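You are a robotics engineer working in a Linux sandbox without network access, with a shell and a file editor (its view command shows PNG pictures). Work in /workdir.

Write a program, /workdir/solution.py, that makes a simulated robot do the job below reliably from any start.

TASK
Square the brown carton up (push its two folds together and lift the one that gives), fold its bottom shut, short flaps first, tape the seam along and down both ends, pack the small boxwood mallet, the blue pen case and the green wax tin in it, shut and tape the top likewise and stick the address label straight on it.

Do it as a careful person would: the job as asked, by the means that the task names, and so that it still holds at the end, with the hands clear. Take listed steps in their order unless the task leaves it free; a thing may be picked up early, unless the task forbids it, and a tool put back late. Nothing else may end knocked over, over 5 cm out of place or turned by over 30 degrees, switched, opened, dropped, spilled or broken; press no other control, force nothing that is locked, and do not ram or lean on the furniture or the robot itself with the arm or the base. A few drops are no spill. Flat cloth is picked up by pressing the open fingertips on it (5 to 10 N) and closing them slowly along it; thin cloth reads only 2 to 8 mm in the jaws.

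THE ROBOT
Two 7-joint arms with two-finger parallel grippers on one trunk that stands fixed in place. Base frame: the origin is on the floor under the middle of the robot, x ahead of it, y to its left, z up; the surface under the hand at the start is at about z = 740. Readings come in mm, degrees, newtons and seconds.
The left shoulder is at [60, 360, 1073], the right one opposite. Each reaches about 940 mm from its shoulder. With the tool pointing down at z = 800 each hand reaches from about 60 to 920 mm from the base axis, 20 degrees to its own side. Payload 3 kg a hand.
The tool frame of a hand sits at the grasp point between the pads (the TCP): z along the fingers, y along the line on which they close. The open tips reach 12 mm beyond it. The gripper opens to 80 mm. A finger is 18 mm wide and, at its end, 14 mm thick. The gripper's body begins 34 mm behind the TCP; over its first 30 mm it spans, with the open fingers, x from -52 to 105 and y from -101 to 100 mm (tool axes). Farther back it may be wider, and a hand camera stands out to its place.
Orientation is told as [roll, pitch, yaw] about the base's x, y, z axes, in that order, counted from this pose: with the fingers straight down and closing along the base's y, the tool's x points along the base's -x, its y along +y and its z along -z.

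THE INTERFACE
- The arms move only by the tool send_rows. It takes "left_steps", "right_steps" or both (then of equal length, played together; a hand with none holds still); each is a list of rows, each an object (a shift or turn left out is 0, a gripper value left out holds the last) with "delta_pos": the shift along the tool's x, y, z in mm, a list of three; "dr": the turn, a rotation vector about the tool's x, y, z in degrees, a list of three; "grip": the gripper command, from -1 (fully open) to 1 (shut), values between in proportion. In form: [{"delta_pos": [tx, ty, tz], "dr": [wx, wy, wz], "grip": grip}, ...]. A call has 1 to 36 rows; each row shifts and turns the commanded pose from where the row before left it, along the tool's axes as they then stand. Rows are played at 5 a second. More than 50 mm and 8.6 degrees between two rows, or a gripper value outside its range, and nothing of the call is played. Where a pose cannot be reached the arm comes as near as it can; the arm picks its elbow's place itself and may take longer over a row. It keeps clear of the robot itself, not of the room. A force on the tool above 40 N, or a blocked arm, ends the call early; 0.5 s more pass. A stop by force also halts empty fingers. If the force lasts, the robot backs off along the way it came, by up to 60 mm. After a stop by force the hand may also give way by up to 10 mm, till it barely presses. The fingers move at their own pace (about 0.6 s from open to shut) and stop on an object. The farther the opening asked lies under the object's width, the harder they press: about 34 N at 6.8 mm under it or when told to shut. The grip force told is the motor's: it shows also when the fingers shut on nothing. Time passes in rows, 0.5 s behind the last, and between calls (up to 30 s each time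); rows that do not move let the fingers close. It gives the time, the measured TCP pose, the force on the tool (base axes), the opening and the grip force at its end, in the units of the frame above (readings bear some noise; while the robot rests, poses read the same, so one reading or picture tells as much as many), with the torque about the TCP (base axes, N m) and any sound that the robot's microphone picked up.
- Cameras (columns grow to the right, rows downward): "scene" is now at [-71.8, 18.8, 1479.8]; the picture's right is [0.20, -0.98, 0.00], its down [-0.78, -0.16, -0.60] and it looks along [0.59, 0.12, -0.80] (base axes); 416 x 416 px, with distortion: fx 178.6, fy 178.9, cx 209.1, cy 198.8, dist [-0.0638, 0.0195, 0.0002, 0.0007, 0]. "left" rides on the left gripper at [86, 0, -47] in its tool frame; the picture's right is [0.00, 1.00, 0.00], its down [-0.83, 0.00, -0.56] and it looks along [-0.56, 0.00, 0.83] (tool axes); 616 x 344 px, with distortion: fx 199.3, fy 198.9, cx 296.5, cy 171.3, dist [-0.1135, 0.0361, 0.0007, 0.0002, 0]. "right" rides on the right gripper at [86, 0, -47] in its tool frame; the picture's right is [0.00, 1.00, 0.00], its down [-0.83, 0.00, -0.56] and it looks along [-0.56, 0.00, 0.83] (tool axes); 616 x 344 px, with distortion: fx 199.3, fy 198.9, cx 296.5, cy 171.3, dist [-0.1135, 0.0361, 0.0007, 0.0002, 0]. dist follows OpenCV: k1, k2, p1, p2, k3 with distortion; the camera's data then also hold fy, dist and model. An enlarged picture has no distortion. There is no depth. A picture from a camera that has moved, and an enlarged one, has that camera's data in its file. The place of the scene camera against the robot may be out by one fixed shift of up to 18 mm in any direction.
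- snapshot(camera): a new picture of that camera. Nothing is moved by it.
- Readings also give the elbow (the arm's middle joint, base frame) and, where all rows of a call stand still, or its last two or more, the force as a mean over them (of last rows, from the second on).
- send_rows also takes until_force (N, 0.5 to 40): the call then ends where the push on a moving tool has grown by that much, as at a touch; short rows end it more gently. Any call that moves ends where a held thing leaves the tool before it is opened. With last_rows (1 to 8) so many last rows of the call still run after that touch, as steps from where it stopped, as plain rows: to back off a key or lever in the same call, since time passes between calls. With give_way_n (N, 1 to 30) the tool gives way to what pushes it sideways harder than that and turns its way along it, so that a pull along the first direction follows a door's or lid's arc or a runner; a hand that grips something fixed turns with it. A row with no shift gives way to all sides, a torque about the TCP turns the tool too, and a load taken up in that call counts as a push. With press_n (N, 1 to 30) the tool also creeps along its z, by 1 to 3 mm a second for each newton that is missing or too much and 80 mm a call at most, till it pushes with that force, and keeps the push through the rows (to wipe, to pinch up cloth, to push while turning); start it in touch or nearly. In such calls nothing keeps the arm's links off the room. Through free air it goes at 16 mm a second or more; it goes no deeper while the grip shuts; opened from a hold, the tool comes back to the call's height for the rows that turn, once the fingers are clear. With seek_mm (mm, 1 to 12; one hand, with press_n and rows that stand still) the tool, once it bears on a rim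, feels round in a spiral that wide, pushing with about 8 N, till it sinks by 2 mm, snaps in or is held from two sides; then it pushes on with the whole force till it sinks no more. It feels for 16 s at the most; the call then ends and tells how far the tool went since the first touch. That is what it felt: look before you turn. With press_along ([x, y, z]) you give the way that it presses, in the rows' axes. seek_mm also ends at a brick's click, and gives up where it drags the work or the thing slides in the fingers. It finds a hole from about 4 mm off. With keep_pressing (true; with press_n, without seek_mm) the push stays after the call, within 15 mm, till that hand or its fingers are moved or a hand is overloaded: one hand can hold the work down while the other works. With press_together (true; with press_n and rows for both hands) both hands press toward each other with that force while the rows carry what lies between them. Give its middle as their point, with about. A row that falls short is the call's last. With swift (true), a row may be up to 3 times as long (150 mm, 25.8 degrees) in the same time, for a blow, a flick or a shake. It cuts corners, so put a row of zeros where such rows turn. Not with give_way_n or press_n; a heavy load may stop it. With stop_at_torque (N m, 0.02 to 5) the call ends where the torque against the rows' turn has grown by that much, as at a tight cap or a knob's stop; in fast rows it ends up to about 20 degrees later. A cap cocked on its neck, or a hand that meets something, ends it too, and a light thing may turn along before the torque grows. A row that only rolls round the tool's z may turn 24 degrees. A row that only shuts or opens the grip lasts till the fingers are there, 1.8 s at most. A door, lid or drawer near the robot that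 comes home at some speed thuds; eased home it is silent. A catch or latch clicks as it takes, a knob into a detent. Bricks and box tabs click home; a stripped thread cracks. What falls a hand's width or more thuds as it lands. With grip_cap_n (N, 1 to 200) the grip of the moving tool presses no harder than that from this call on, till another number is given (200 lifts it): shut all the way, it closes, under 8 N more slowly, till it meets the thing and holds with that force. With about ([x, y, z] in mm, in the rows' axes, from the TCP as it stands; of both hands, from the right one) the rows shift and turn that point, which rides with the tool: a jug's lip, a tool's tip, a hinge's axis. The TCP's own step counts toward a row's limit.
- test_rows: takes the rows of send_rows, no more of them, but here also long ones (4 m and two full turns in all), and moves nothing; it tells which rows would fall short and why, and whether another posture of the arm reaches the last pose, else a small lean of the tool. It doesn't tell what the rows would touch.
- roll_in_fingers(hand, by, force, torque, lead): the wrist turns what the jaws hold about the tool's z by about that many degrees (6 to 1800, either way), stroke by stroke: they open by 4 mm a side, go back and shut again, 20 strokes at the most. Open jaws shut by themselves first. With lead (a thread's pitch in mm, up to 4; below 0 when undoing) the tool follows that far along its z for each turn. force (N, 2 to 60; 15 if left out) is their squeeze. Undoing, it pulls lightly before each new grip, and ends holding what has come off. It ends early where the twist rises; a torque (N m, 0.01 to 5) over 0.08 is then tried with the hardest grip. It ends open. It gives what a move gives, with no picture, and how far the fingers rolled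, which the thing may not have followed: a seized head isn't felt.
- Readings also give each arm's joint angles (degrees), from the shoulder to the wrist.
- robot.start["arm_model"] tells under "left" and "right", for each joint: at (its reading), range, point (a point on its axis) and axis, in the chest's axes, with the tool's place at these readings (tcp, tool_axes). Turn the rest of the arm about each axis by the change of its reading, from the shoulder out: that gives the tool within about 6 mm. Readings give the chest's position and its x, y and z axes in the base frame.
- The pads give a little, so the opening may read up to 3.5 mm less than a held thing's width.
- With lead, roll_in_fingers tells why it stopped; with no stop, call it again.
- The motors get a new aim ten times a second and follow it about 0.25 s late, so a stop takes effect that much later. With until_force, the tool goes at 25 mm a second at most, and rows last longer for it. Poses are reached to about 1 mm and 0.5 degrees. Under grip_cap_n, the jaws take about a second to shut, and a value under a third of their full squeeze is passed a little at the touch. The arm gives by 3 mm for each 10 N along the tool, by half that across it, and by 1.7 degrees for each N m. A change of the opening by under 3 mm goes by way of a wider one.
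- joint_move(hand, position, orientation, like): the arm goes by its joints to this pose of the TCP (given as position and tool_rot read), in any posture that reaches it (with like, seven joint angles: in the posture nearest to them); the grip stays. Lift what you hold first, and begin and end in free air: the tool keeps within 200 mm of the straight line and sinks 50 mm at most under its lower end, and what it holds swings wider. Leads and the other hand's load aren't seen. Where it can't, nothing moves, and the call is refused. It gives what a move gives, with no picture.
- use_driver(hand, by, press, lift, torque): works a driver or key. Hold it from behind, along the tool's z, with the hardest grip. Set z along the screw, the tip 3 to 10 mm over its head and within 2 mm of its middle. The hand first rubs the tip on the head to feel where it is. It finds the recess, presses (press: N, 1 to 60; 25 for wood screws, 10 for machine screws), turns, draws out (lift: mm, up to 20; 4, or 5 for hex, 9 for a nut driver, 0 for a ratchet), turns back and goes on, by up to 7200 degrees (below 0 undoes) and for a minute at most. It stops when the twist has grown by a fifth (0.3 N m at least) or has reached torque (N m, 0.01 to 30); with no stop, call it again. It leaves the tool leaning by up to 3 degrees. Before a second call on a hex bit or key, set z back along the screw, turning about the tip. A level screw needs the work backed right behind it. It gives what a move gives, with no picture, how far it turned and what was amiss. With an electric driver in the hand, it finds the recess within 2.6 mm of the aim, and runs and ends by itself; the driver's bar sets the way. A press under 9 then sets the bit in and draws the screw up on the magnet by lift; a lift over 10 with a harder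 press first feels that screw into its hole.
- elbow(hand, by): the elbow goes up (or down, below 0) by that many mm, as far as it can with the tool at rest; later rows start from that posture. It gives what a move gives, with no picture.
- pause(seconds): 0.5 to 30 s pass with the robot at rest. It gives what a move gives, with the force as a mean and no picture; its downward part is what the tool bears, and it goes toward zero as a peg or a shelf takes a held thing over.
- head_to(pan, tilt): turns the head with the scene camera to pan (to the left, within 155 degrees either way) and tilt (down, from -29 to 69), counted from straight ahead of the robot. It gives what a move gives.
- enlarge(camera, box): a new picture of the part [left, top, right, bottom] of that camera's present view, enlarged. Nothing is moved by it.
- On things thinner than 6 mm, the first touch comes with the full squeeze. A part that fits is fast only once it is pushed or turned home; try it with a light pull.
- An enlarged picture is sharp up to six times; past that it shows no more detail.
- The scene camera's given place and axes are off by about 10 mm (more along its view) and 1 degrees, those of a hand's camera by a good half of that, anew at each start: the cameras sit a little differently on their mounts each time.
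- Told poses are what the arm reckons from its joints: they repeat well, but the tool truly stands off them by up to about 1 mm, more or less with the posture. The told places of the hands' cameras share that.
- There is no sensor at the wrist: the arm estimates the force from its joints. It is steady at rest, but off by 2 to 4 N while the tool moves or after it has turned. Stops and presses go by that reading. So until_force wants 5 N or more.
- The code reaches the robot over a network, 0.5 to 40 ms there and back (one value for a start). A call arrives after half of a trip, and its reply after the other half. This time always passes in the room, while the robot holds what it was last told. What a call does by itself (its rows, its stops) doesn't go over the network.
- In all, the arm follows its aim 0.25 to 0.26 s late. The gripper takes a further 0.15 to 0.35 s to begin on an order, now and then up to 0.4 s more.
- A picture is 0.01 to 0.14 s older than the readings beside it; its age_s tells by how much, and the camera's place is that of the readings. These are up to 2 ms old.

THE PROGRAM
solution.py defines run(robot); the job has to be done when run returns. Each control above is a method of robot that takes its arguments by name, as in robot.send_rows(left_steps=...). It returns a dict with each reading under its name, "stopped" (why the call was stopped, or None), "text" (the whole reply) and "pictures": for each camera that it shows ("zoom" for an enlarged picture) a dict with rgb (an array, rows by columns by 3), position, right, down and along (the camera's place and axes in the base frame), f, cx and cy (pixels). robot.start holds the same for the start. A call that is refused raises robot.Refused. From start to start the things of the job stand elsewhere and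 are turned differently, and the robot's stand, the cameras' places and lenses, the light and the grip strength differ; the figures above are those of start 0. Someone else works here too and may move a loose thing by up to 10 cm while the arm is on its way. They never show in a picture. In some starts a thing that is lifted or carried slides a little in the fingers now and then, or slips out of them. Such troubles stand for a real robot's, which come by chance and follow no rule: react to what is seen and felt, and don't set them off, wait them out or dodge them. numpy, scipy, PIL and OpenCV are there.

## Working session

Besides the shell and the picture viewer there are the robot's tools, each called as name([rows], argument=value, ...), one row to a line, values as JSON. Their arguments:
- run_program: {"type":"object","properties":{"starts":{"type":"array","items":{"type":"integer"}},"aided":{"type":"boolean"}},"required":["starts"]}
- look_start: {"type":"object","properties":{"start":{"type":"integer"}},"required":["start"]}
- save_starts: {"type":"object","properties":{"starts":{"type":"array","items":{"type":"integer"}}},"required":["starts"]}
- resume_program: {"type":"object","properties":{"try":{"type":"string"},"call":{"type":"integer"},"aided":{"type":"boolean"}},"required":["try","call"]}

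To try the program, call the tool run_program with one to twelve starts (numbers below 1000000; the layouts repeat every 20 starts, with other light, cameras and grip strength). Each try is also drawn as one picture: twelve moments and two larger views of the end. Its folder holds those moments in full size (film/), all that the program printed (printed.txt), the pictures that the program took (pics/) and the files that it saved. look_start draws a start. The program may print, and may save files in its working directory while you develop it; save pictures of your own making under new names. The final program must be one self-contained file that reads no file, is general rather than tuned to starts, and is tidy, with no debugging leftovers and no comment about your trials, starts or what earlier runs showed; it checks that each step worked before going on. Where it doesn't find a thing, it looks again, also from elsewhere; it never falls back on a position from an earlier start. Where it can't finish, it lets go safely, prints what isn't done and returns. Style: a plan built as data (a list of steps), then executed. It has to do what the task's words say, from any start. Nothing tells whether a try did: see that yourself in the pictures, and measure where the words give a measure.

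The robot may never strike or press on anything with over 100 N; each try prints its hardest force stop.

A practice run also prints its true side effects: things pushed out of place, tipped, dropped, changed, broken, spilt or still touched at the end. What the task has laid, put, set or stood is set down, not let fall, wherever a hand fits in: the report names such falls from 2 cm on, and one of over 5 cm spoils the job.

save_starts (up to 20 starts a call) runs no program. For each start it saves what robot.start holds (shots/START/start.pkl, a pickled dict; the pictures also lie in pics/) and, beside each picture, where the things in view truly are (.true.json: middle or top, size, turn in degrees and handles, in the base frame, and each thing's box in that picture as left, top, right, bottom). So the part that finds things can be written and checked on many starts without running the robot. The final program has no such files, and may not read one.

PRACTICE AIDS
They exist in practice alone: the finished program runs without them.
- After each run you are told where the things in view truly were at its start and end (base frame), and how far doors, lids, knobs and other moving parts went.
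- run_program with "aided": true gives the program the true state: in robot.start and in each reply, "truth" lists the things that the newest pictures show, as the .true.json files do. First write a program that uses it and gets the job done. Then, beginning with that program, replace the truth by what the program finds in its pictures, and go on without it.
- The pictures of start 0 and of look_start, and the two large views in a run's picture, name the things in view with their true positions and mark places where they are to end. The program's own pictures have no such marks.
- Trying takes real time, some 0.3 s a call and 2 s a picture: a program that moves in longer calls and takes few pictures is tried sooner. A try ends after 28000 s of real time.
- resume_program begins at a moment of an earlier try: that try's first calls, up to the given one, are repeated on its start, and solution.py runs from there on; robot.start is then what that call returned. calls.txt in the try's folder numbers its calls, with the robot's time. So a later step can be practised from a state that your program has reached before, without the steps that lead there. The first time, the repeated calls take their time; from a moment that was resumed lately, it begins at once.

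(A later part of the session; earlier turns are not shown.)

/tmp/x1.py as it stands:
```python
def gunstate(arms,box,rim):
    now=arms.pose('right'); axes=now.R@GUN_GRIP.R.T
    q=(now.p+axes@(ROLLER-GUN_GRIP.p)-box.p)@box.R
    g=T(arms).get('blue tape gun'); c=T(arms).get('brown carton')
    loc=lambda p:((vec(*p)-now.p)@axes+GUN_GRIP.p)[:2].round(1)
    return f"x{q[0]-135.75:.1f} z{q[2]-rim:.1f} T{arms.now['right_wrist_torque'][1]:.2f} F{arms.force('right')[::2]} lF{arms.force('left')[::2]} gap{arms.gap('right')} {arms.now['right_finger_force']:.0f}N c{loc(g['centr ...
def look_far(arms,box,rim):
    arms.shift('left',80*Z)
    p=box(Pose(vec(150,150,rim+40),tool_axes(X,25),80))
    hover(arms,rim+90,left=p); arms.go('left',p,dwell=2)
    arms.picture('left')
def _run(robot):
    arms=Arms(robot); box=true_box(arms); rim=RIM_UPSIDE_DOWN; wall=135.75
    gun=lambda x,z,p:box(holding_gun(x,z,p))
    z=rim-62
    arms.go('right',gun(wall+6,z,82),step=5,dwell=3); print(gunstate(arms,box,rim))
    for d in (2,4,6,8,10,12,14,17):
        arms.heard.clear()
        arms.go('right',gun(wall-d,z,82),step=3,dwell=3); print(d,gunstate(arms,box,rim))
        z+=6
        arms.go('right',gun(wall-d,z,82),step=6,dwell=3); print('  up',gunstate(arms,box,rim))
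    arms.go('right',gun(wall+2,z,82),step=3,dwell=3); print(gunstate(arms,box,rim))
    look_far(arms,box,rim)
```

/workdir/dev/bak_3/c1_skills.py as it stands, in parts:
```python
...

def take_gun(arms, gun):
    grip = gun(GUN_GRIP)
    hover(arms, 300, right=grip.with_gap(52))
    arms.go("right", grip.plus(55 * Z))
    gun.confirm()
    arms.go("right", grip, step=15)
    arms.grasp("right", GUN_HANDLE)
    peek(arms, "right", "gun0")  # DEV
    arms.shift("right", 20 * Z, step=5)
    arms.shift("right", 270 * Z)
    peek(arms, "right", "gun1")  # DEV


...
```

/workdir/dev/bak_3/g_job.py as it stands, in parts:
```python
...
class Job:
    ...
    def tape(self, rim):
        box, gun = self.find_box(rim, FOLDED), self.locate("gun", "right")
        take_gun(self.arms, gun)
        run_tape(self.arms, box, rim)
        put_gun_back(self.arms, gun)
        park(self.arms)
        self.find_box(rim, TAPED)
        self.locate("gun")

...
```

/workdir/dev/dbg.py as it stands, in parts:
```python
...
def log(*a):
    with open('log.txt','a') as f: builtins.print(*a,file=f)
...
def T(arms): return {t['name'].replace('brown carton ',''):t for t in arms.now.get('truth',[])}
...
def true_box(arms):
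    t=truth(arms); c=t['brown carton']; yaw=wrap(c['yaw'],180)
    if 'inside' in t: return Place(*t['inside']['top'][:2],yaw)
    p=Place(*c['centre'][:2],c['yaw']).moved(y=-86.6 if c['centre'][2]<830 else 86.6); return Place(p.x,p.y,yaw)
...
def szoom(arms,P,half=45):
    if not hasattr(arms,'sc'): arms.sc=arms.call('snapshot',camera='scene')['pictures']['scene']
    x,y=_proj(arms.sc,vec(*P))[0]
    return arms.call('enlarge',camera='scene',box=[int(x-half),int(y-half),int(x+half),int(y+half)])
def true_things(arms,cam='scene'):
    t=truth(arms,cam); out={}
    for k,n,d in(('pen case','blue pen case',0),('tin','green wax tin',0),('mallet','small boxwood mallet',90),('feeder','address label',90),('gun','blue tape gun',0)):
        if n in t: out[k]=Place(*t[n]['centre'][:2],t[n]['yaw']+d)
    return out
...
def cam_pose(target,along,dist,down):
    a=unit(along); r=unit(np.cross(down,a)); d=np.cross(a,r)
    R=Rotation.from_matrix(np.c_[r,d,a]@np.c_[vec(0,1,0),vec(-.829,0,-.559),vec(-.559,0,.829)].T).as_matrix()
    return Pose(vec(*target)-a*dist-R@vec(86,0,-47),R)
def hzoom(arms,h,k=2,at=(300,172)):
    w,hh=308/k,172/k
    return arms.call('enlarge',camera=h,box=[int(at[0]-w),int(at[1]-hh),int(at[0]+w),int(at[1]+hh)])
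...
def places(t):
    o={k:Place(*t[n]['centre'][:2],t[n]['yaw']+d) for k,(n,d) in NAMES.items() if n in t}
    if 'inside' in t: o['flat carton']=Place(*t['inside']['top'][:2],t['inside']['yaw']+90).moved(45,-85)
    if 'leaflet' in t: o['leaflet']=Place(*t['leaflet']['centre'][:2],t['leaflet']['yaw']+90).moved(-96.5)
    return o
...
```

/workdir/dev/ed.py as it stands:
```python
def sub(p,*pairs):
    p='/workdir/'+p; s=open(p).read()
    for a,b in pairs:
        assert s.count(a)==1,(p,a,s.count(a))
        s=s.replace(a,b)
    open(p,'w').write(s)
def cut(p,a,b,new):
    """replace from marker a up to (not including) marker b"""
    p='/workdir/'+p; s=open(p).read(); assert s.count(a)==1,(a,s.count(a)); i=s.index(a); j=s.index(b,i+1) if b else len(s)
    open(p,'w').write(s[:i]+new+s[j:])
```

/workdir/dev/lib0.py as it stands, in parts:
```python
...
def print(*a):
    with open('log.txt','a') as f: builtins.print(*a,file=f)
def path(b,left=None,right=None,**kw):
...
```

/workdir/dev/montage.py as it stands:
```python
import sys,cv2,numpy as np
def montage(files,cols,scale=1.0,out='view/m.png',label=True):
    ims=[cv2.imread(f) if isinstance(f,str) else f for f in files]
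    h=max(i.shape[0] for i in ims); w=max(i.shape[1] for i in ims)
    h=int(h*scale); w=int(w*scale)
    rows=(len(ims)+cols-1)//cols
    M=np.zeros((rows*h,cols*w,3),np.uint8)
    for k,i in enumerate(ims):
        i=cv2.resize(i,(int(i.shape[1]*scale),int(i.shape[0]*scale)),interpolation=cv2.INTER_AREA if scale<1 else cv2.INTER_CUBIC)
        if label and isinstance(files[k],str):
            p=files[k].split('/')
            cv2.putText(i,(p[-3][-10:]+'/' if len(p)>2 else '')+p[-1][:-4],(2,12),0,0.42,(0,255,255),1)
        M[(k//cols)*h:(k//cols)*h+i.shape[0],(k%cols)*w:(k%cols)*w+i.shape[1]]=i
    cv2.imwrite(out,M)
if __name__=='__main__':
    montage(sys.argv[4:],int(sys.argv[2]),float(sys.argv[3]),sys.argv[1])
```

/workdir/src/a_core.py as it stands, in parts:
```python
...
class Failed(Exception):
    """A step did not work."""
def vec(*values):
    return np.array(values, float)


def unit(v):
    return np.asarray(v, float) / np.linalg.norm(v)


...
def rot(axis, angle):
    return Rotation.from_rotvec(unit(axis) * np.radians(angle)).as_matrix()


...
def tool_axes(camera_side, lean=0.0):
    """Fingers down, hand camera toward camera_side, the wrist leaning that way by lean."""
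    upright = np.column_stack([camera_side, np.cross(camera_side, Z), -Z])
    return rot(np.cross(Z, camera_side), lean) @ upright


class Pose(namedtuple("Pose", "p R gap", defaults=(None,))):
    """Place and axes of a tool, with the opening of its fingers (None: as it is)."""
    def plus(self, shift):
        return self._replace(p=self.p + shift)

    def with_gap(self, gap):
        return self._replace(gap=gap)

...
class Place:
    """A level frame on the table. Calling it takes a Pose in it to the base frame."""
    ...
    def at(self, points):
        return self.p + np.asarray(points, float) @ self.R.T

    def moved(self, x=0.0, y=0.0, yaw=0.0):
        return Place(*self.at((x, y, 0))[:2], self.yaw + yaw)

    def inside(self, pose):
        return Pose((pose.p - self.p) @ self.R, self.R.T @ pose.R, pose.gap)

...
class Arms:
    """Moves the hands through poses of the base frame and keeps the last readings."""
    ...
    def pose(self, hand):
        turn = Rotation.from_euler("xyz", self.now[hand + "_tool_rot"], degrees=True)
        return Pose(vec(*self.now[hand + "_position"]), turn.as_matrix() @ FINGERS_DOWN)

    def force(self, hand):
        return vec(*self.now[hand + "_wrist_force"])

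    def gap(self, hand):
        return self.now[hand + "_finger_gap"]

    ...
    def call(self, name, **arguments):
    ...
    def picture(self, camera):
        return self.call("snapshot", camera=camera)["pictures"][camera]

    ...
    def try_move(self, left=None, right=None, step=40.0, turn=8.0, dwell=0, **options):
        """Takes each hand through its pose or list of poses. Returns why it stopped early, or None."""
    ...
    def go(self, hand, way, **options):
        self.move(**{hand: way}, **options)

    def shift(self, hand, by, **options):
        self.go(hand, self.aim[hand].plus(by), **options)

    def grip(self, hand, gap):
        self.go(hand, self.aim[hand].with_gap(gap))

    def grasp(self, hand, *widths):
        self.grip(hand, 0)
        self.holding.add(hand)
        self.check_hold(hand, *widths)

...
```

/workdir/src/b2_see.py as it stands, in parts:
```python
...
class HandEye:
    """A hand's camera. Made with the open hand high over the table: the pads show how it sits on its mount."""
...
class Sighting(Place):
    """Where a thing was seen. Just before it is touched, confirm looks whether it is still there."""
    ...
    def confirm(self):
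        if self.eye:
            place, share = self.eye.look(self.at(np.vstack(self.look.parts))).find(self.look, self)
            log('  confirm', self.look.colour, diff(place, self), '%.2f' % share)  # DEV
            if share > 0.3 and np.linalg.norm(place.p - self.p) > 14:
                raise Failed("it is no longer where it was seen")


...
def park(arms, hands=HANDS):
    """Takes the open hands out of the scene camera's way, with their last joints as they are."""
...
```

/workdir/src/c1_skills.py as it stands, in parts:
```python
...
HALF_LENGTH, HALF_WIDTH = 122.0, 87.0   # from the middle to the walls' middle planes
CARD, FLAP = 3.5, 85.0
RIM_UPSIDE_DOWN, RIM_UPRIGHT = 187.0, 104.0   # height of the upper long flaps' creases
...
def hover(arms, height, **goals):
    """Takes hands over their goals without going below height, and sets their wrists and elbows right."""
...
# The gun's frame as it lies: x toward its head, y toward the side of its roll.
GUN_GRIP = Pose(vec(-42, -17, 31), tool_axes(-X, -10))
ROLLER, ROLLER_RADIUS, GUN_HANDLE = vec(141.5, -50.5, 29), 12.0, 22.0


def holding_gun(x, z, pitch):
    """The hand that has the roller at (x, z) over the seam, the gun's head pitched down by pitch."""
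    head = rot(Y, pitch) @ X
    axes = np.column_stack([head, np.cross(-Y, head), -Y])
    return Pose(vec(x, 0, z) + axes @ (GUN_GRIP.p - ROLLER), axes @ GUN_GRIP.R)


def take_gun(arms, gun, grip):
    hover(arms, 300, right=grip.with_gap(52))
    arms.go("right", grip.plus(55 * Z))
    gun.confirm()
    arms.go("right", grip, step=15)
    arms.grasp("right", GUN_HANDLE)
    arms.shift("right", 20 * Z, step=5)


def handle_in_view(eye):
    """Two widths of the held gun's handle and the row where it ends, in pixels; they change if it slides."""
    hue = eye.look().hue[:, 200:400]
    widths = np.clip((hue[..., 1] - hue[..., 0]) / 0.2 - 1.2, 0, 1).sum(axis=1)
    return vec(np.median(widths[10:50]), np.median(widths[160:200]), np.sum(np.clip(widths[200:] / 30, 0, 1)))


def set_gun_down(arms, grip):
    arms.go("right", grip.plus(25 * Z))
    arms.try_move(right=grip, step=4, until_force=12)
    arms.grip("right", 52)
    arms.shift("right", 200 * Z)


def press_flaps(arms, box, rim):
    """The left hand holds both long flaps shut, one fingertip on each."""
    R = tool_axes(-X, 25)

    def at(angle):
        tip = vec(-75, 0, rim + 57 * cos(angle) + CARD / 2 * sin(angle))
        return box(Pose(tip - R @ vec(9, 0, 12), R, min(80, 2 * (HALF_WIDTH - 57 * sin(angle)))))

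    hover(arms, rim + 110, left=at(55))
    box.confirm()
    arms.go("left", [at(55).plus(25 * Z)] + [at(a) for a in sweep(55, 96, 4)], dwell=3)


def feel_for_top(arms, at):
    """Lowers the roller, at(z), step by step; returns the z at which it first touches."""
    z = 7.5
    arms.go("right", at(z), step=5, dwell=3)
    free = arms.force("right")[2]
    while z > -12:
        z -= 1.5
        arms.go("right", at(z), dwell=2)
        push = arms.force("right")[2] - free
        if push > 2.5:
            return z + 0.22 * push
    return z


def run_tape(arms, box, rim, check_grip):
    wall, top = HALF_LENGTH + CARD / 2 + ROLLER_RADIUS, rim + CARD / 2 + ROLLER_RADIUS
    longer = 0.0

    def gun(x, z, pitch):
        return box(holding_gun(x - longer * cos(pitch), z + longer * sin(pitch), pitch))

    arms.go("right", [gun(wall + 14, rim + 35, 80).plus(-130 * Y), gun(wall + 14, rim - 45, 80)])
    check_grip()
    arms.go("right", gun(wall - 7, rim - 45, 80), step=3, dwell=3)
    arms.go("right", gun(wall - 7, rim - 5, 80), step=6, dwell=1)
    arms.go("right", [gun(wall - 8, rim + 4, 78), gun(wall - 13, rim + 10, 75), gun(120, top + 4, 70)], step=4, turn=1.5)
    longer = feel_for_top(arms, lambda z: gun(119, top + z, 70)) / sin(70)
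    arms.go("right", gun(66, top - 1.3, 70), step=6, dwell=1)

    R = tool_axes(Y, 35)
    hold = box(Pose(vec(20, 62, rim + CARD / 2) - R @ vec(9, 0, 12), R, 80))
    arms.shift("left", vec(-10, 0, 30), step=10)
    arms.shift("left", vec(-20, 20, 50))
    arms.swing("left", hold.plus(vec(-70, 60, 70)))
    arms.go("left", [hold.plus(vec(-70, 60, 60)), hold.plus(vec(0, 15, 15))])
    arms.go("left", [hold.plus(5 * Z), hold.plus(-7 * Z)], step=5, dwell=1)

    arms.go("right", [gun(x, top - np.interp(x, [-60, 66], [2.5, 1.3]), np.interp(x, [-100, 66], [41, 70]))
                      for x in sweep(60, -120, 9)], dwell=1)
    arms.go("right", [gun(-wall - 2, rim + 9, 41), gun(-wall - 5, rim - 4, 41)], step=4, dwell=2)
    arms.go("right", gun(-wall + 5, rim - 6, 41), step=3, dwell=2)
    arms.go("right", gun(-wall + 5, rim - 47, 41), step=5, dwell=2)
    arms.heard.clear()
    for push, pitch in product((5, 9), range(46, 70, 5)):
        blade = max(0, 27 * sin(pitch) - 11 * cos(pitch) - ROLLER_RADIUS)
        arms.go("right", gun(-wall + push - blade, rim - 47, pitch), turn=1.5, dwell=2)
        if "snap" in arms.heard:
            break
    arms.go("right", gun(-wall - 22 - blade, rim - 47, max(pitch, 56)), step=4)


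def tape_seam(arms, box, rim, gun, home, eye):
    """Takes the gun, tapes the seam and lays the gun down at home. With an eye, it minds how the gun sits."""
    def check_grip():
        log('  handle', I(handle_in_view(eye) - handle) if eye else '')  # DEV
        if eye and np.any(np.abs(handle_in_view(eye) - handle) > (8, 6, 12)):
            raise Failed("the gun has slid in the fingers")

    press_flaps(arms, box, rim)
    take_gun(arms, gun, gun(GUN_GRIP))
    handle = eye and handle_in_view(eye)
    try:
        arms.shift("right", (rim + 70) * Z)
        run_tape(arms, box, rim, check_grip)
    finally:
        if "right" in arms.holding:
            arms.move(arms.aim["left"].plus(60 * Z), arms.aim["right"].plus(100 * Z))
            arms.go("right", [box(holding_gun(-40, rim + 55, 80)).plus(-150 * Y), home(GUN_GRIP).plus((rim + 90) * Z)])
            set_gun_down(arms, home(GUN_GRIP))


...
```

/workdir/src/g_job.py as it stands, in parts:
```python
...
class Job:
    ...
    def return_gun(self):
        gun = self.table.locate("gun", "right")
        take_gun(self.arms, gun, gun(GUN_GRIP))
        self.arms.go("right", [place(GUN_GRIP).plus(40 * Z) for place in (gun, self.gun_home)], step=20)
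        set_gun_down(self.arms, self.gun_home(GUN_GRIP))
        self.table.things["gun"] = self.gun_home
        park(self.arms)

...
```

```bash
cd /workdir && tail -3 runs/060_start5/log.txt | cut -c1-250; python3 - <<'E'
s=open('/tmp/x1.py').read()
s=s[:s.index('def look_far')]
open('/workdir/dev/gunlib.py','w').write(s)
open('/tmp/x1.py','w').write(s+'''
def _run(robot):
    arms=Arms(robot); box=true_box(arms); rim=RIM_UPSIDE_DOWN; wall=135.75
    gun=lambda x,z,p:box(holding_gun(x,z,p))
    z=rim-62
    def st(*a): print(*a,gunstate(arms,box,rim)); r='rip' in arms.heard; arms.heard.clear(); return r
    arms.go('right',gun(wall+6,z,80).with_gap(0),step=5,dwell=3,grip_cap_n=22); st()
    got=False
    for d in (3,5,7,10,14,20):
        arms.go('right',gun(wall-d,z,80),step=3,dwell=3)
        if st(d): got=True; break
    for step in (() if got else (8,20,40)):
        arms.go('right',gun(wall+20,z,80),step=10,dwell=1)
        arms.go('right',gun(wall-10,z,80),step=step,dwell=3)
        if st('tap',step): break
    for d,zz in ((7,0),(7,12),(3,12),(3,26),(1,26),(1,40),(7,40),(7,52)):
        arms.go('right',gun(wall-d,z+zz,80),step=5,dwell=3); st('up',d,zz)
    arms.go('right',gun(wall+2,z+52,80),step=3,dwell=3); st()
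    arms.go('right',gun(wall+40,z+90,80).plus(-110*Y),step=10,dwell=3); st()
    arms.picture('right'); arms.call('enlarge',camera='right',box=[150,150,460,344])
''')
E
dev/mk /tmp/x1.py
```

```text
21 swing t378 l[482,-9,1024] F[-2,-2,-3] g60 q[26,-1,18,132,-31,34,-164] 
22 hover t380 l[595,60,1019] F[-6,-1,-4] g80 rF[10,2,-6] lt:0 stopped in row 7 (right hand): the force on the tool passed its limit at 55 N (the readings are from after the stop) (hand on the other arm); the commanded pose is now the measured one
FAIL crash Failed('stopped in row 7 (right hand): the force on the tool passed its limit at 55 N (the readings are from after the stop) (hand on the other arm); the commanded pose is now the measured one') ['_run:1959', 'look_far:1946', 'hover:765', 
```

resume_program(try="059_start5", call=169, aided=true)

```text
start 5: the program ran to its end; ended at 383 s after 26 calls; force stops 0; side effects: order box back bottom is still touched; order box front bottom is still touched; order gun is still touched; picture: runs/061_start5/film.png
truly, at the start (base frame, mm): brown carton middle [561.0, -48.0, 742.0], turned -106.0 degrees; small boxwood mallet middle [375.0, 287.0, 765.0], turned 3.0 degrees; brown carton inside top [519.0, -35.0, 828.0], turned -106.0 degrees; blue pen case middle [613.0, 202.0, 752.0], turned 44.0 degrees; green wax tin middle [481.0, 262.0, 752.0], turned 55.0 degrees; address label middle [742.0, 199.0, 815.0], turned -77.0 degrees; brown carton front bottom flap middle [471.0, -21.0, 742.0], turned to 0.0 degrees (shut 90.0, open 0.0); brown carton left bottom flap middle [485.0, 11.0, 749.0], turned to 0.0 degrees (shut 90.0, open 0.0); brown carton back bottom flap middle [423.0, -184.0, 752.0], turned to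 0.0 degrees (shut 90.0, open 0.0); label feeder middle [767.0, 204.0, 777.0], turned -77.0 degrees; brown carton left wall middle [571.0, -14.0, 749.0], turned to 2.0 degrees (shut 90.0, open 0.0); brown carton back wall middle [513.0, -211.0, 752.0], turned to 178.0 degrees (shut 90.0, open 0.0); brown carton left top flap middle [658.0, -39.0, 749.0], turned to 0.0 degrees (shut 90.0, open 0.0); brown carton front top flap middle [651.0, -74.0, 742.0], turned to 0.0 degrees (shut 90.0, open 0.0); brown carton back top flap middle [603.0, -237.0, 752.0], turned to 0.0 degrees (shut 90.0, open 0.0)
truly, at the end (base frame, mm): brown carton middle [549.0, 76.0, 876.0], turned 180.0 degrees; small boxwood mallet middle [375.0, 287.0, 765.0], turned 3.0 degrees; brown carton inside top [549.0, -11.0, 921.0], turned 180.0 degrees; blue pen case middle [605.0, 306.0, 752.0], turned 31.0 degrees; green wax tin middle [481.0, 262.0, 752.0], turned 55.0 degrees; address label middle [742.0, 199.0, 815.0], turned -77.0 degrees; brown carton right bottom flap middle [471.0, -11.0, 923.0], turned to 90.0 degrees (shut 90.0, open 0.0); blue tape gun middle [750.0, -119.0, 1101.0], turned -1.0 degrees; brown carton front bottom flap middle [549.0, 33.0, 927.0], turned to 90.3 degrees (shut 90.0, open 0.0); brown carton back bottom flap middle [549.0, -54.0, 927.0], turned to 90.3 degrees (shut 90.0, open 0.0); brown carton right wall middle [427.0, -11.0, 876.0], turned to 89.9 degrees (shut 90.0, open 0.0); brown carton back wall middle [549.0, -97.0, 876.0], turned to 90.1 degrees (shut 90.0, open 0.0); brown carton right top flap middle [427.0, -10.0, 786.0], turned to -0.0 degrees (shut 90.0, open 0.0); brown carton left top flap middle [671.0, -11.0, 787.0], turned to 0.0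 degrees (shut 90.0, open 0.0); leaflet middle [856.0, -318.0, 873.0], turned -93.0 degrees
truly, parts that move: brown carton front bottom flap turns from 90 (shut) to 0 (open) degrees: 0 at the start, 0 to 90.3 on the way, 90.3 at the end; brown carton left bottom flap turns from 90 (shut) to 0 (open) degrees: 0 at the start, 0 to 0 on the way, 0 at the end; brown carton back bottom flap turns from 90 (shut) to 0 (open) degrees: 0 at the start, 0 to 90.3 on the way, 90.3 at the end; brown carton left wall turns from 90 (shut) to 0 (open) degrees: 2 at the start, 2 to 89.9 on the way, 89.9 at the end; brown carton back wall turns from 90 (shut) to 0 (open) degrees: 178 at the start, 90.1 to 178 on the way, 90.1 at the end; brown carton left top flap turns from 90 (shut) to 0 (open) degrees: 0 at the start, 0 to 0 on the way, 0 at the end; brown carton front top flap turns from 90 (shut) to 0 (open) degrees: 0 at the start, 0 to 0 on the way, 0 at the end; brown carton back top flap turns from 90 (shut) to 0 (open) degrees: 0 at the start, 0 to 0 on the way, 0 at the end
x5.3 z-61.9 T0.23 F[ 3.4 -2.8] lF[ 0.4 13. ] gap22.0 21N c[-0.8  0.1] h[-94.2 -16.8] C550.0 []
3 x-0.6 z-62.3 T-0.20 F[ 6.5 -3. ] lF[ 0. 14.] gap22.0 22N c[-0.9 -0.1] h[-94.7 -16.8] C550.0 []
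5 x-2.1 z-61.7 T-0.48 F[ 6.3 -2.2] lF[ 0.2 13.7] gap22.0 22N c[-1.2  0.6] h[-94.2 -17.2] C550.0 []
7 x-3.0 z-62.1 T-0.50 F[ 6.3 -2.7] lF[-0.5 13.1] gap22.0 22N c[-1.5  0.8] h[-94.7 -17.8] C550.0 []
10 x-6.3 z-62.1 T-0.52 F[ 6.8 -4.9] lF[ 0.1 13.6] gap22.4 23N c[-1.3  1.5] h[-94. -19.] C550.0 []
14 x-9.6 z-61.7 T-0.46 F[ 8.  -4.6] lF[-0.1 14.4] gap22.6 24N c[-1.8  1.9] h[-93.7 -19.8] C550.0 []
20 x-13.7 z-61.7 T-0.59 F[ 9.5 -3.5] lF[ 0.4 14.2] gap23.2 24N c[-1.4  2.9] h[-94.1 -21.1] C549.0 []
tap 8 x-5.6 z-61.8 T-0.40 F[ 7.3 -3.1] lF[ 0.9 14.4] gap22.4 22N c[0.2 1.6] h[-92.6 -18.4] C549.0 []
tap 20 x-5.6 z-61.7 T-0.40 F[ 6.5 -2.6] lF[-0.2 13.2] gap22.2 23N c[1.3 1.4] h[-92.5 -18.2] C549.0 []
tap 40 x-5.8 z-61.7 T-0.54 F[ 7.5 -3.6] lF[ 0.  13.5] gap22.4 23N c[1.3 1.5] h[-91.5 -18.4] C549.0 []
up 7 0 x-5.9 z-62.3 T-0.28 F[ 6.  -3.1] lF[-0.1 13.7] gap22.4 23N c[1.4 1.7] h[-91.9 -18.2] C549.0 []
up 7 12 x-5.6 z-49.8 T-0.12 F[ 6.6 -3.9] lF[ 0.2 13. ] gap22.4 22N c[1.8 1. ] h[-91.4 -18.1] C549.0 []
up 3 12 x-2.3 z-50.0 T-0.01 F[ 5.3 -4.4] lF[ 0.5 13.7] gap22.0 22N c[2.5 0.5] h[-91.4 -17.5] C549.0 []
up 3 26 x-2.1 z-36.0 T0.09 F[ 3.7 -5.1] lF[ 0.3 13.9] gap22.0 22N c[2.3 0. ] h[-91.4 -17.2] C549.0 []
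up 1 26 x-1.7 z-36.5 T0.24 F[ 1.4 -5.2] lF[ 0.  13.9] gap22.0 22N c[ 1.7 -0.1] h[-91.8 -16.8] C549.0 []
up 1 40 x-1.9 z-22.1 T0.35 F[ 2.5 -4.8] lF[ 0.5 13.9] gap22.0 22N c[2.1 0.2] h[-91.5 -17.5] C549.0 []
up 7 40 x-3.3 z-22.4 T-0.27 F[ 6.7 -5.6] lF[-0.4 14.1] gap22.0 22N c[2.3 0.3] h[-91.  -17.7] C549.0 []
up 7 52 x-3.5 z-9.9 T-0.29 F[ 7.6 -4.6] lF[ 0.7 13.9] gap22.0 22N c[1.9 0.6] h[-91.5 -17.5] C549.0 []
x0.9 z-10.3 T0.36 F[ 2.8 -2.5] lF[ 1.  13.7] gap22.0 22N c[1.8 0. ] h[-91.6 -16.9] C549.0 []
x38.7 z28.4 T0.52 F[ 3.9 -4.1] lF[ 1.1 13.4] gap22.0 22N c[2.6 0.1] h[-90.8 -16.8] C549.0 []
```

```bash
cd /workdir && grep -n "seen gun" runs/059_start5/log.txt | head -3; cat dev/gunlib.py > /tmp/x1.py; cat >> /tmp/x1.py <<'E'
def _run(robot):
    global GUN_GRIP
    arms=Arms(robot); box=true_box(arms); rim=RIM_UPSIDE_DOWN; wall=135.75
    gun=lambda x,z,p:box(holding_gun(x,z,p))
    def st(*a): print(*a,gunstate(arms,box,rim)); r='rip' in arms.heard; arms.heard.clear(); return r
    home=Place(*HOME)
    arms.go('right',[gun(wall+14,rim+35,80).plus(-130*Y),home(GUN_GRIP).plus((rim+90)*Z)])
    set_gun_down(arms,home(GUN_GRIP))
    g=true_things(arms)['gun']
    arms.go('right',cam_pose(g.at((95,-25,0)),-Z,260,g.R[:,0]),dwell=2); hzoom(arms,'right',2.5)
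    GUN_GRIP=Pose(vec(-42,-17,31),tool_axes(-X,0))
    arms.go('right',g(GUN_GRIP).plus(60*Z)); arms.go('right',g(GUN_GRIP),step=15); arms.grip('right',27)
    for u in (-36,-32,-28,-24,-20):
        arms.go('right',g(GUN_GRIP.plus((u+42)*X)),step=4,dwell=2); n=places(T(arms))['gun']; print(u,n.inside(arms.pose('right')).p.round(1),arms.force('right'))
    arms.picture('right')
E
python3 - <<'E'
import re
l=[l for l in open('/workdir/runs/059_start5/log.txt') if 'seen gun' in l][0]
open('/tmp/x1.py','a').write('HOME='+re.findall(r'\(.*?\)',l)[0]+'\n')
E
dev/mk /tmp/x1.py
```

```text
9:  seen gun (545,-446,21) 0.97 moved [0.8,-0.1,-0.1] err [1.5,-1.4,-0.0]
157:  seen gun (545,-446,21) 0.97 moved [0.0,-0.0,-0.0] err [1.5,-1.4,-0.0]
206:  seen gun (546,-447,21) 0.97 moved [0.7,-0.5,-0.3] err [1.2,-1.9,-0.4]
```

resume_program(try="059_start5", call=169, aided=true)

```text
start 5: the program ran to its end; ended at 368 s after 18 calls; force stops 0; side effects: order box back bottom is still touched; order box front bottom is still touched; order gun is still touched; picture: runs/062_start5/film.png
truly, at the start (base frame, mm): brown carton middle [561.0, -48.0, 742.0], turned -106.0 degrees; small boxwood mallet middle [375.0, 287.0, 765.0], turned 3.0 degrees; brown carton inside top [519.0, -35.0, 828.0], turned -106.0 degrees; blue pen case middle [613.0, 202.0, 752.0], turned 44.0 degrees; green wax tin middle [481.0, 262.0, 752.0], turned 55.0 degrees; address label middle [742.0, 199.0, 815.0], turned -77.0 degrees; brown carton front bottom flap middle [471.0, -21.0, 742.0], turned to 0.0 degrees (shut 90.0, open 0.0); brown carton left bottom flap middle [485.0, 11.0, 749.0], turned to 0.0 degrees (shut 90.0, open 0.0); brown carton back bottom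 flap middle [423.0, -184.0, 752.0], turned to 0.0 degrees (shut 90.0, open 0.0); label feeder middle [767.0, 204.0, 777.0], turned -77.0 degrees; brown carton left wall middle [571.0, -14.0, 749.0], turned to 2.0 degrees (shut 90.0, open 0.0); brown carton back wall middle [513.0, -211.0, 752.0], turned to 178.0 degrees (shut 90.0, open 0.0); brown carton left top flap middle [658.0, -39.0, 749.0], turned to 0.0 degrees (shut 90.0, open 0.0); brown carton front top flap middle [651.0, -74.0, 742.0], turned to 0.0 degrees (shut 90.0, open 0.0); brown carton back top flap middle [603.0, -237.0, 752.0], turned to 0.0 degrees (shut 90.0, open 0.0)
truly, at the end (base frame, mm): brown carton middle [550.0, 76.0, 876.0], turned 180.0 degrees; small boxwood mallet middle [375.0, 287.0, 765.0], turned 3.0 degrees; brown carton inside top [550.0, -10.0, 921.0], turned 180.0 degrees; blue pen case middle [605.0, 306.0, 752.0], turned 31.0 degrees; green wax tin middle [481.0, 262.0, 752.0], turned 55.0 degrees; address label middle [742.0, 199.0, 815.0], turned -77.0 degrees; brown carton right bottom flap middle [471.0, -10.0, 923.0], turned to 90.0 degrees (shut 90.0, open 0.0); blue tape gun middle [551.0, -445.0, 769.0], turned 20.0 degrees; brown carton front bottom flap middle [550.0, 33.0, 927.0], turned to 90.3 degrees (shut 90.0, open 0.0); brown carton back bottom flap middle [549.0, -54.0, 927.0], turned to 90.3 degrees (shut 90.0, open 0.0); brown carton right wall middle [428.0, -11.0, 876.0], turned to 89.9 degrees (shut 90.0, open 0.0); brown carton back wall middle [549.0, -97.0, 876.0], turned to 90.1 degrees (shut 90.0, open 0.0); brown carton right top flap middle [428.0, -10.0, 786.0], turned to -0.0 degrees (shut 90.0, open 0.0); brown carton back top flap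 middle [549.0, -96.0, 783.0], turned to 1.6 degrees (shut 90.0, open 0.0); leaflet middle [856.0, -318.0, 873.0], turned -93.0 degrees
truly, parts that move: brown carton front bottom flap turns from 90 (shut) to 0 (open) degrees: 0 at the start, 0 to 90.3 on the way, 90.3 at the end; brown carton left bottom flap turns from 90 (shut) to 0 (open) degrees: 0 at the start, 0 to 0 on the way, 0 at the end; brown carton back bottom flap turns from 90 (shut) to 0 (open) degrees: 0 at the start, 0 to 90.3 on the way, 90.3 at the end; brown carton left wall turns from 90 (shut) to 0 (open) degrees: 2 at the start, 2 to 89.9 on the way, 89.9 at the end; brown carton back wall turns from 90 (shut) to 0 (open) degrees: 178 at the start, 90.1 to 178 on the way, 90.1 at the end; brown carton left top flap turns from 90 (shut) to 0 (open) degrees: 0 at the start, 0 to 0 on the way, 0 at the end; brown carton front top flap turns from 90 (shut) to 0 (open) degrees: 0 at the start, 0 to 0 on the way, 0 at the end; brown carton back top flap turns from 90 (shut) to 0 (open) degrees: 0 at the start, 0 to 1.6 on the way, 1.6 at the end
-36 [-36.2 -17.7  33.6] [ 1.3 -0.7 -0.1]
-32 [-31.6 -18.7  33.7] [ 1.6 -0.9 -1. ]
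-28 [-27.8 -18.1  32.9] [ 1.7 -1.7  0.3]
-24 [-26.8 -18.1  33.5] [-1.3 -3.2  0.9]
-20 [-26.6 -17.9  33.8] [-0.1 -3.  -0.3]
```

```bash
cd /workdir && ls runs/062_start5/pics/*.png | tail -3; python3 dev/montage.py view/m.png 1 1.5 $(ls runs/062_start5/pics/*zoom.png | tail -1) $(ls runs/062_start5/pics/*right.png | tail -1); ls -la view/m.png
```

```text
runs/062_start5/pics/212_scene.png
runs/062_start5/pics/214_zoom.png
runs/062_start5/pics/223_right.png
-rw-r--r-- 1 agent agent 872694 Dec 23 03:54 view/m.png
```

View /workdir/view/m.png

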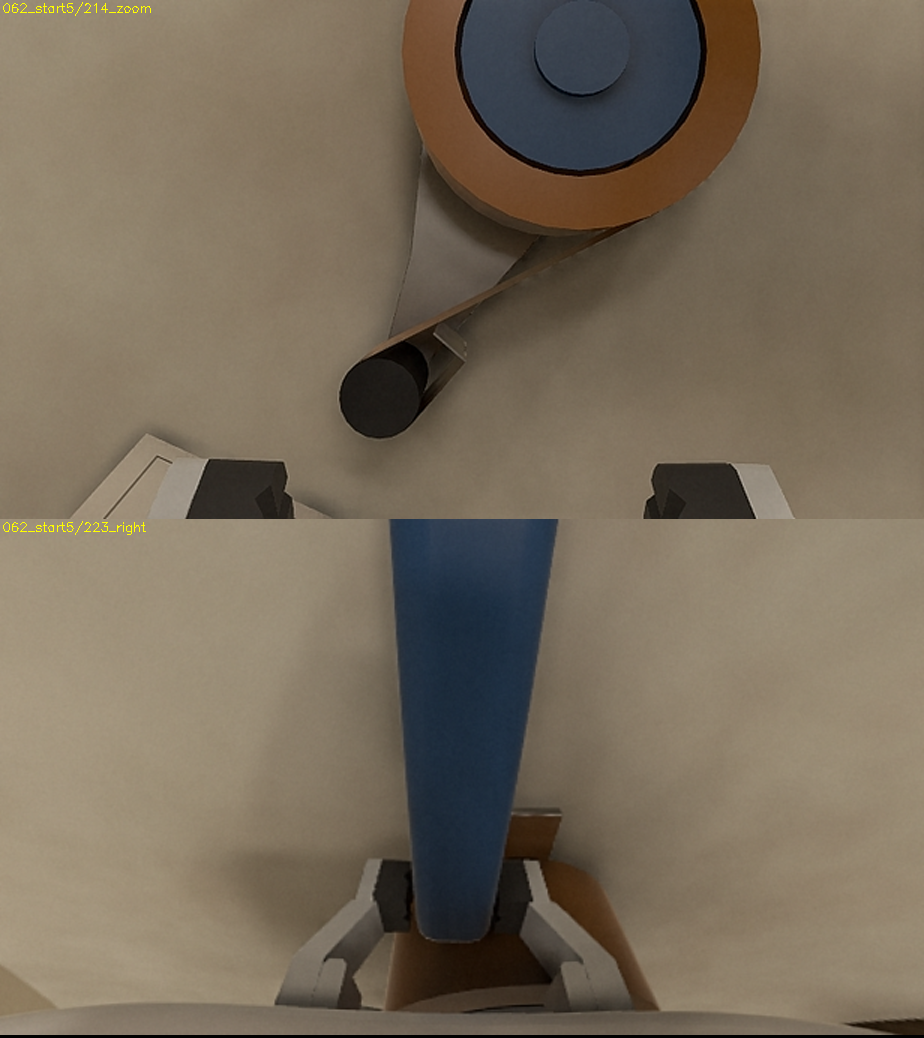

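```bash
cd /workdir && python3 - <<'E'
import sys; sys.path.insert(0,'dev')
from ed import *
sub('src/c1_skills.py',("""GUN_GRIP = Pose(vec(-42, -17, 31), tool_axes(-X, -10))
""","""# One finger is braced against the roll, or a push on the roller would pry the jaws open.
GUN_GRIP = Pose(vec(-27, -17, 31), tool_axes(-X))
"""))
cut('src/c1_skills.py','def take_gun','def handle_in_view','''def take_gun(arms, gun):
    behind = gun(GUN_GRIP.plus(-15 * X))
    hover(arms, 300, right=behind.with_gap(52))
    arms.go("right", behind.plus(55 * Z))
    gun.confirm()
    arms.go("right", [behind, behind.with_gap(26)], step=15, dwell=4)
    arms.go("right", gun(GUN_GRIP.plus(4 * X)), step=4, dwell=1)
    arms.grasp("right", GUN_HANDLE)
    arms.shift("right", 20 * Z, step=5)


''')
cut('src/c1_skills.py','def set_gun_down','def press_flaps','''def set_gun_down(arms, place):
    grip = place(GUN_GRIP)
    arms.go("right", grip.plus(25 * Z))
    arms.try_move(right=grip, step=4, until_force=12)
    arms.grip("right", 30)
    behind = place(GUN_GRIP.plus(-12 * X))
    arms.go("right", [behind, behind.plus(30 * Z), behind.plus(200 * Z)])


''')
cut('src/c1_skills.py','def feel_for_top','    R = tool_axes(Y, 35)','''def feel_for_top(arms, at):
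    """Lowers the roller, at(z), step by step; returns the z at which it first touches."""
    z = 4.5
    arms.go("right", at(z), step=5, dwell=3)
    free = arms.force("right")[2]
    while z > -9:
        z -= 1.5
        arms.go("right", at(z), dwell=2)
        push = arms.force("right")[2] - free
        if push > 5:
            return z + 0.22 * push
    return z


def catch_tape(arms, at):
    """Pushes the roller, at(depth), into the wall till the tape is heard to catch; returns that depth."""
    arms.heard.clear()
    for depth in (0, 2, 4, 6, 8, 10, 12, 15, 18, 22):
        arms.go("right", at(depth), step=3, dwell=2)
        if "rip" in arms.heard:
            return depth
    arms.go("right", at(-14), step=5)
    raise Failed("the tape does not catch on the carton")


def run_tape(arms, box, rim, check_grip):
    wall, top, leg = HALF_LENGTH + CARD / 2 + ROLLER_RADIUS, rim + CARD / 2 + ROLLER_RADIUS, rim - TAPE_LEG
    nearer = lower = 0.0

    def gun(x, z, pitch):
        return box(holding_gun(x - nearer, z - lower, pitch))

    arms.go("right", [gun(wall + 14, rim + 35, 78).plus(-130 * Y), gun(wall + 14, leg, 78)])
    check_grip()
    depth = catch_tape(arms, lambda depth: gun(wall - depth, leg, 78))
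    arms.go("right", [gun(wall - depth - 2, z, 78) for z in (leg, rim - 5)], step=5, dwell=1)
    nearer = min(depth - 7, 5)
    arms.go("right", [gun(wall - 9, rim + 4, 77), gun(wall - 12, rim + 11, 74), gun(121, top + 2, 70)], step=4, turn=1.5)
    lower = -feel_for_top(arms, lambda z: gun(120, top + z, 70))
    arms.go("right", [gun(x, top - 1.6, 70) for x in (120, 66)], step=6, dwell=1)

''')
sub('src/c1_skills.py',("ROLLER, ROLLER_RADIUS, GUN_HANDLE = vec(141.5, -50.5, 29), 12.0, 22.0\n","ROLLER, ROLLER_RADIUS, GUN_HANDLE = vec(141.5, -50.5, 29), 12.0, 22.0\nTAPE_LEG = 49.0   # how far the tape runs down each end\n"),
("[2.5, 1.3]","[3.2, 1.6]"),
("""gun(-wall + 5, rim - 6, 41)""","""gun(-wall + 6, rim - 6, 41)"""),
("""gun(-wall + 5, rim - 47, 41)""","""gun(-wall + 6, leg, 41)"""),
("gun(-wall + push - blade, rim - 47, pitch)","gun(-wall + push - blade, leg, pitch)"),
("product((5, 9)","product((6, 10)"),
("gun(-wall - 22 - blade, rim - 47, max","gun(-wall - 22 - blade, leg, max"),
("take_gun(arms, gun, gun(GUN_GRIP))","take_gun(arms, gun)"),("set_gun_down(arms, home(GUN_GRIP))","set_gun_down(arms, home)"))
sub('src/g_job.py',("take_gun(self.arms, gun, gun(GUN_GRIP))","take_gun(self.arms, gun)"),("set_gun_down(self.arms, self.gun_home(GUN_GRIP))","set_gun_down(self.arms, self.gun_home)"))
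E
grep -n -A4 "== tape the bottom" runs/059_start5/log.txt | cut -c1-150
cat >> dev/gunlib.py <<'E'
def tape_test(robot,cap=None,rim=RIM_UPSIDE_DOWN,dx=0):
    arms=Arms(robot); box=true_box(arms); g=true_things(arms)['gun']; eye=HandEye(arms,'right')
    if cap: arms.go('right',arms.aim['right'].with_gap(80),grip_cap_n=cap)
    send=Arms._send
    def s(self,rows,o):
        r=send(self,rows,o)
        if 'right' in rows[0] and 'right' in self.holding:
            try: print(gunstate(self,box,rim))
            except Exception: pass
        return r
    Arms._send=s
    try: tape_seam(arms,Sighting(box.moved(dx),None,None),rim,Sighting(g,None,None),g,eye)
    finally:
        p=cam_pose(box.at((124,0,rim-30)),(-1,0.8,-1.3),230,(0,0,-1)).with_gap(80)
        p=box(Pose(vec(175,-60,rim+10),tool_axes(unit((1,-.3,0)),0),80))
        park(arms,['left']); hover(arms,rim+90,right=p); arms.go('right',p,dwell=2); arms.picture('right'); park(arms); szoom(arms,box.at((0,0,rim-40)))
E
sed -i 's/ lF{arms.force(.left.)\[::2\]}//; s/ {arms.now\[.right_finger_force.\]:.0f}N//; s/{arms.heard}"/{arms.now["text"].split("heard:")[1].splitlines()[0] if "heard:" in arms.now["text"] else ""}"/; s/\[:2\].round(1)/.round(0).astype(int)/' dev/gunlib.py; python3 --version; cat dev/gunlib.py > /tmp/x1.py; echo "def _run(robot): tape_test(robot,22,dx=3)" >> /tmp/x1.py; dev/mk /tmp/x1.py
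```

```text
154:== tape the bottom
155-  states 0.40 0.32 0.36 0.84 0.88 (45, 87) -0.03
156-  seen box (553,-9,0) 0.84 moved [-1.1,3.2,-0.5] err [3.3,0.5,0.1]
157-  seen gun (545,-446,21) 0.97 moved [0.0,-0.0,-0.0] err [1.5,-1.4,-0.0]
158-153 swing t316 r[420,-350,1120] F[-2,0,-3] g80 q[19,-37,-15,145,-9,71,-31] 
Python 3.13.15
```

resume_program(try="059_start5", call=150, aided=true)

```text
start 5: the program ran to its end; ended at 395 s after 51 calls; force stops 0; side effects: none; picture: runs/063_start5/film.png
truly, at the start (base frame, mm): brown carton middle [561.0, -48.0, 742.0], turned -106.0 degrees; small boxwood mallet middle [375.0, 287.0, 765.0], turned 3.0 degrees; brown carton inside top [519.0, -35.0, 828.0], turned -106.0 degrees; blue pen case middle [613.0, 202.0, 752.0], turned 44.0 degrees; green wax tin middle [481.0, 262.0, 752.0], turned 55.0 degrees; address label middle [742.0, 199.0, 815.0], turned -77.0 degrees; brown carton front bottom flap middle [471.0, -21.0, 742.0], turned to 0.0 degrees (shut 90.0, open 0.0); brown carton left bottom flap middle [485.0, 11.0, 749.0], turned to 0.0 degrees (shut 90.0, open 0.0); brown carton back bottom flap middle [423.0, -184.0, 752.0], turned to 0.0 degrees (shut 90.0, open 0.0); label feeder middle [767.0, 204.0, 777.0], turned -77.0 degrees; brown carton left wall middle [571.0, -14.0, 749.0], turned to 2.0 degrees (shut 90.0, open 0.0); brown carton back wall middle [513.0, -211.0, 752.0], turned to 178.0 degrees (shut 90.0, open 0.0); brown carton left top flap middle [658.0, -39.0, 749.0], turned to 0.0 degrees (shut 90.0, open 0.0); brown carton front top flap middle [651.0, -74.0, 742.0], turned to 0.0 degrees (shut 90.0, open 0.0); brown carton back top flap middle [603.0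, -237.0, 752.0], turned to 0.0 degrees (shut 90.0, open 0.0)
truly, at the end (base frame, mm): brown carton middle [564.0, 6.0, 876.0], turned 115.0 degrees; small boxwood mallet middle [375.0, 287.0, 765.0], turned 3.0 degrees; brown carton inside top [486.0, -31.0, 921.0], turned 115.0 degrees; blue pen case middle [605.0, 306.0, 752.0], turned 31.0 degrees; green wax tin middle [481.0, 262.0, 752.0], turned 55.0 degrees; address label middle [742.0, 199.0, 815.0], turned -77.0 degrees; brown carton left bottom flap middle [519.0, -102.0, 925.0], turned to 87.2 degrees (shut 90.0, open 0.0); brown carton back bottom flap middle [434.0, -54.0, 958.0], turned to 44.8 degrees (shut 90.0, open 0.0); brown carton left wall middle [537.0, -141.0, 876.0], turned to 89.9 degrees (shut 90.0, open 0.0); brown carton right wall middle [434.0, 80.0, 876.0], turned to 89.9 degrees (shut 90.0, open 0.0); brown carton right bottom flap middle [452.0, 41.0, 925.0], turned to 87.2 degrees (shut 90.0, open 0.0); brown carton back wall middle [407.0, -67.0, 876.0], turned to 90.1 degrees (shut 90.0, open 0.0); blue tape gun middle [546.0, -444.0, 769.0], turned 21.0 degrees; brown carton front bottom flap middle [535.0, -8.0, 955.0], turned to 49.2 degrees (shut 90.0, open 0.0); brown carton left top flap middle [537.0, -141.0, 787.0], turned to 0.0 degrees (shut 90.0, open 0.0); brown carton right top flap middle [434.0, 80.0, 787.0], turned to -0.0 degrees (shut 90.0, open 0.0)
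truly, parts that move: brown carton front bottom flap turns from 90 (shut) to 0 (open) degrees: 0 at the start, -49.9 to 90.3 on the way, 49.2 at the end; brown carton left bottom flap turns from 90 (shut) to 0 (open) degrees: 0 at the start, 0 to 107.7 on the way, 87.2 at the end; brown carton back bottom flap turns from 90 (shut) to 0 (open) degrees: 0 at the start, -49.9 to 90.3 on the way, 44.8 at the end; brown carton left wall turns from 90 (shut) to 0 (open) degrees: 2 at the start, 2 to 135 on the way, 89.9 at the end; brown carton back wall turns from 90 (shut) to 0 (open) degrees: 178 at the start, 45 to 178 on the way, 90.1 at the end; brown carton left top flap turns from 90 (shut) to 0 (open) degrees: 0 at the start, 0 to 0 on the way, 0 at the end; brown carton front top flap turns from 90 (shut) to 0 (open) degrees: 0 at the start, 0 to 2.6 on the way, 1.3 at the end; brown carton back top flap turns from 90 (shut) to 0 (open) degrees: 0 at the start, -0.5 to 1.1 on the way, 0.4 at the end
x11.7 z-139.2 T0.13 F[-0.2 -7.1] gap22.0 c[ 1  1 30] h[-92 -17  30] C549.0 
x12.2 z117.7 T0.20 F[-0.3 -6. ] gap22.0 c[ 1  0 30] h[-93 -17  31] C549.0 
x16.3 z-51.2 T0.27 F[ 1.6 -2.1] gap22.0 c[ 2  0 30] h[-92 -17  31] C549.0 
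x2.2 z-51.3 T0.32 F[ 2.7 -3.9] gap22.0 c[ 1  1 29] h[-93 -17  30] C549.0 
x-0.1 z-51.0 T0.33 F[ 2.4 -4.9] gap22.0 c[ 1  0 29] h[-93 -17  31] C549.0 
x-1.0 z-50.9 T0.06 F[ 4.8 -4.9] gap22.0 c[ 1  0 29] h[-93 -17  30] C549.0 
x-1.4 z-50.2 T-0.22 F[ 6.3 -5.2] gap22.0 c[ 1  0 29] h[-92 -17  31] C549.0 
x-1.9 z-50.0 T-0.35 F[ 6.6 -5.4] gap22.0 c[ 1  0 30] h[-92 -18  31] C549.0 
x-3.9 z-50.1 T-0.42 F[ 7.2 -3.9] gap22.0 c[ 1  0 30] h[-92 -18  31] C549.0 
x-6.0 z-50.4 T-0.40 F[ 7.6 -3.7] gap22.4 c[ 1  1 29] h[-92 -19  30] C549.0 
x-7.6 z-50.2 T-0.47 F[ 8.6 -4.4] gap22.4 c[ 1  1 30] h[-92 -19  31] C549.0 
x-9.5 z-50.1 T-0.57 F[ 9.7 -2.9] gap22.6 c[ 1  2 29] h[-92 -21  31] C549.0 
x-13.6 z-50.0 T-0.51 F[ 9.6 -3.5] gap23.2 c[ 1  3 29] h[-91 -22  33] C549.0 
x15.2 z-51.4 T0.30 F[ 4.2 -2.6] gap22.0 c[ 3  0 29] h[-91 -17  31] C549.0 
x15.8 z48.5 T0.19 F[ 3.7 -3.4] gap22.0 c[ 2  0 30] h[-91 -17  31] C549.0 
x8.5 z117.4 T0.09 F[-1.1 -6.3] gap22.0 c[ 3  0 30] h[-90 -18  31] C563.0 
x7.4 z-133.2 T0.22 F[-0.8 -5.1] gap22.0 c[ 3  0 29] h[-90 -17  31] C564.0 
x8.2 z-155.6 T-0.36 F[ 0.7 -2. ] gap22.0 c[ 3  0 29] h[-90 -17  32] C564.0
```

```bash
cd /workdir && cat dev/gunlib.py > /tmp/x1.py; cat >> /tmp/x1.py <<'E'
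def _run(robot):
    global GUN_GRIP
    rim=RIM_UPSIDE_DOWN; wall=135.75
    arms=Arms(robot); box=true_box(arms); home=true_things(arms)['gun']
    arms.go('right',arms.aim['right'].with_gap(80),grip_cap_n=22)
    press_flaps(arms,Sighting(box,None,None),rim)
    gun=lambda x,z,p:box(holding_gun(x,z,p))
    hover(arms,300,right=home(GUN_GRIP).with_gap(52))
    for u,z,lean,brace in ((-34,31,-10,0),(-27,31,0,1),(-27,36,0,1),(-27,31,10,1),(-30,36,-10,1),(-36,30,-28,0)):
        GUN_GRIP=Pose(vec(u,-17,z),tool_axes(-X,lean))
        g=true_things(arms,'right')['gun']
        behind=g(GUN_GRIP.plus(-12*X))
        arms.go('right',behind.plus(55*Z).with_gap(52)); arms.go('right',[behind,behind.with_gap(27)],step=15,dwell=4)
        arms.go('right',g(GUN_GRIP.plus(2*brace*X)),step=4,dwell=1)
        arms.go('right',g(GUN_GRIP.plus(8*brace*X)).with_gap(0),step=.7,dwell=5)
        arms.shift('right',20*Z,step=5); arms.shift('right',150*Z)
        arms.go('right',[gun(wall+14,120,95).plus(-170*Y),gun(wall+14,110,95).plus(-55*Y),gun(wall+3,100,95).plus(-55*Y)],dwell=3)
        free=arms.now['right_wrist_torque'][1]; print(u,z,lean,gunstate(arms,box,rim)); o=[]
        p=gun(wall,100,95).plus(-55*Y)
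        for tw in (2,4,6,9,13,18,24):
            r=arms.try_move(right=p._replace(R=rot(Y,tw)@p.R),turn=1.5,dwell=3); o.append('%.2f/%.0f'%(free-arms.now['right_wrist_torque'][1],arms.gap('right')))
            if r: print(r); break
        print('  ',*o,gunstate(arms,box,rim),arms.heard)
        arms.go('right',gun(wall+14,110,95).plus(-55*Y),step=4,turn=2,dwell=2); print('   ',gunstate(arms,box,rim))
        if arms.heard: break
        arms.go('right',[gun(wall+14,120,95).plus(-170*Y),home(GUN_GRIP).plus(170*Z)])
        set_gun_down(arms,home)
E
dev/mk /tmp/x1.py
```

```text
(no output)
```

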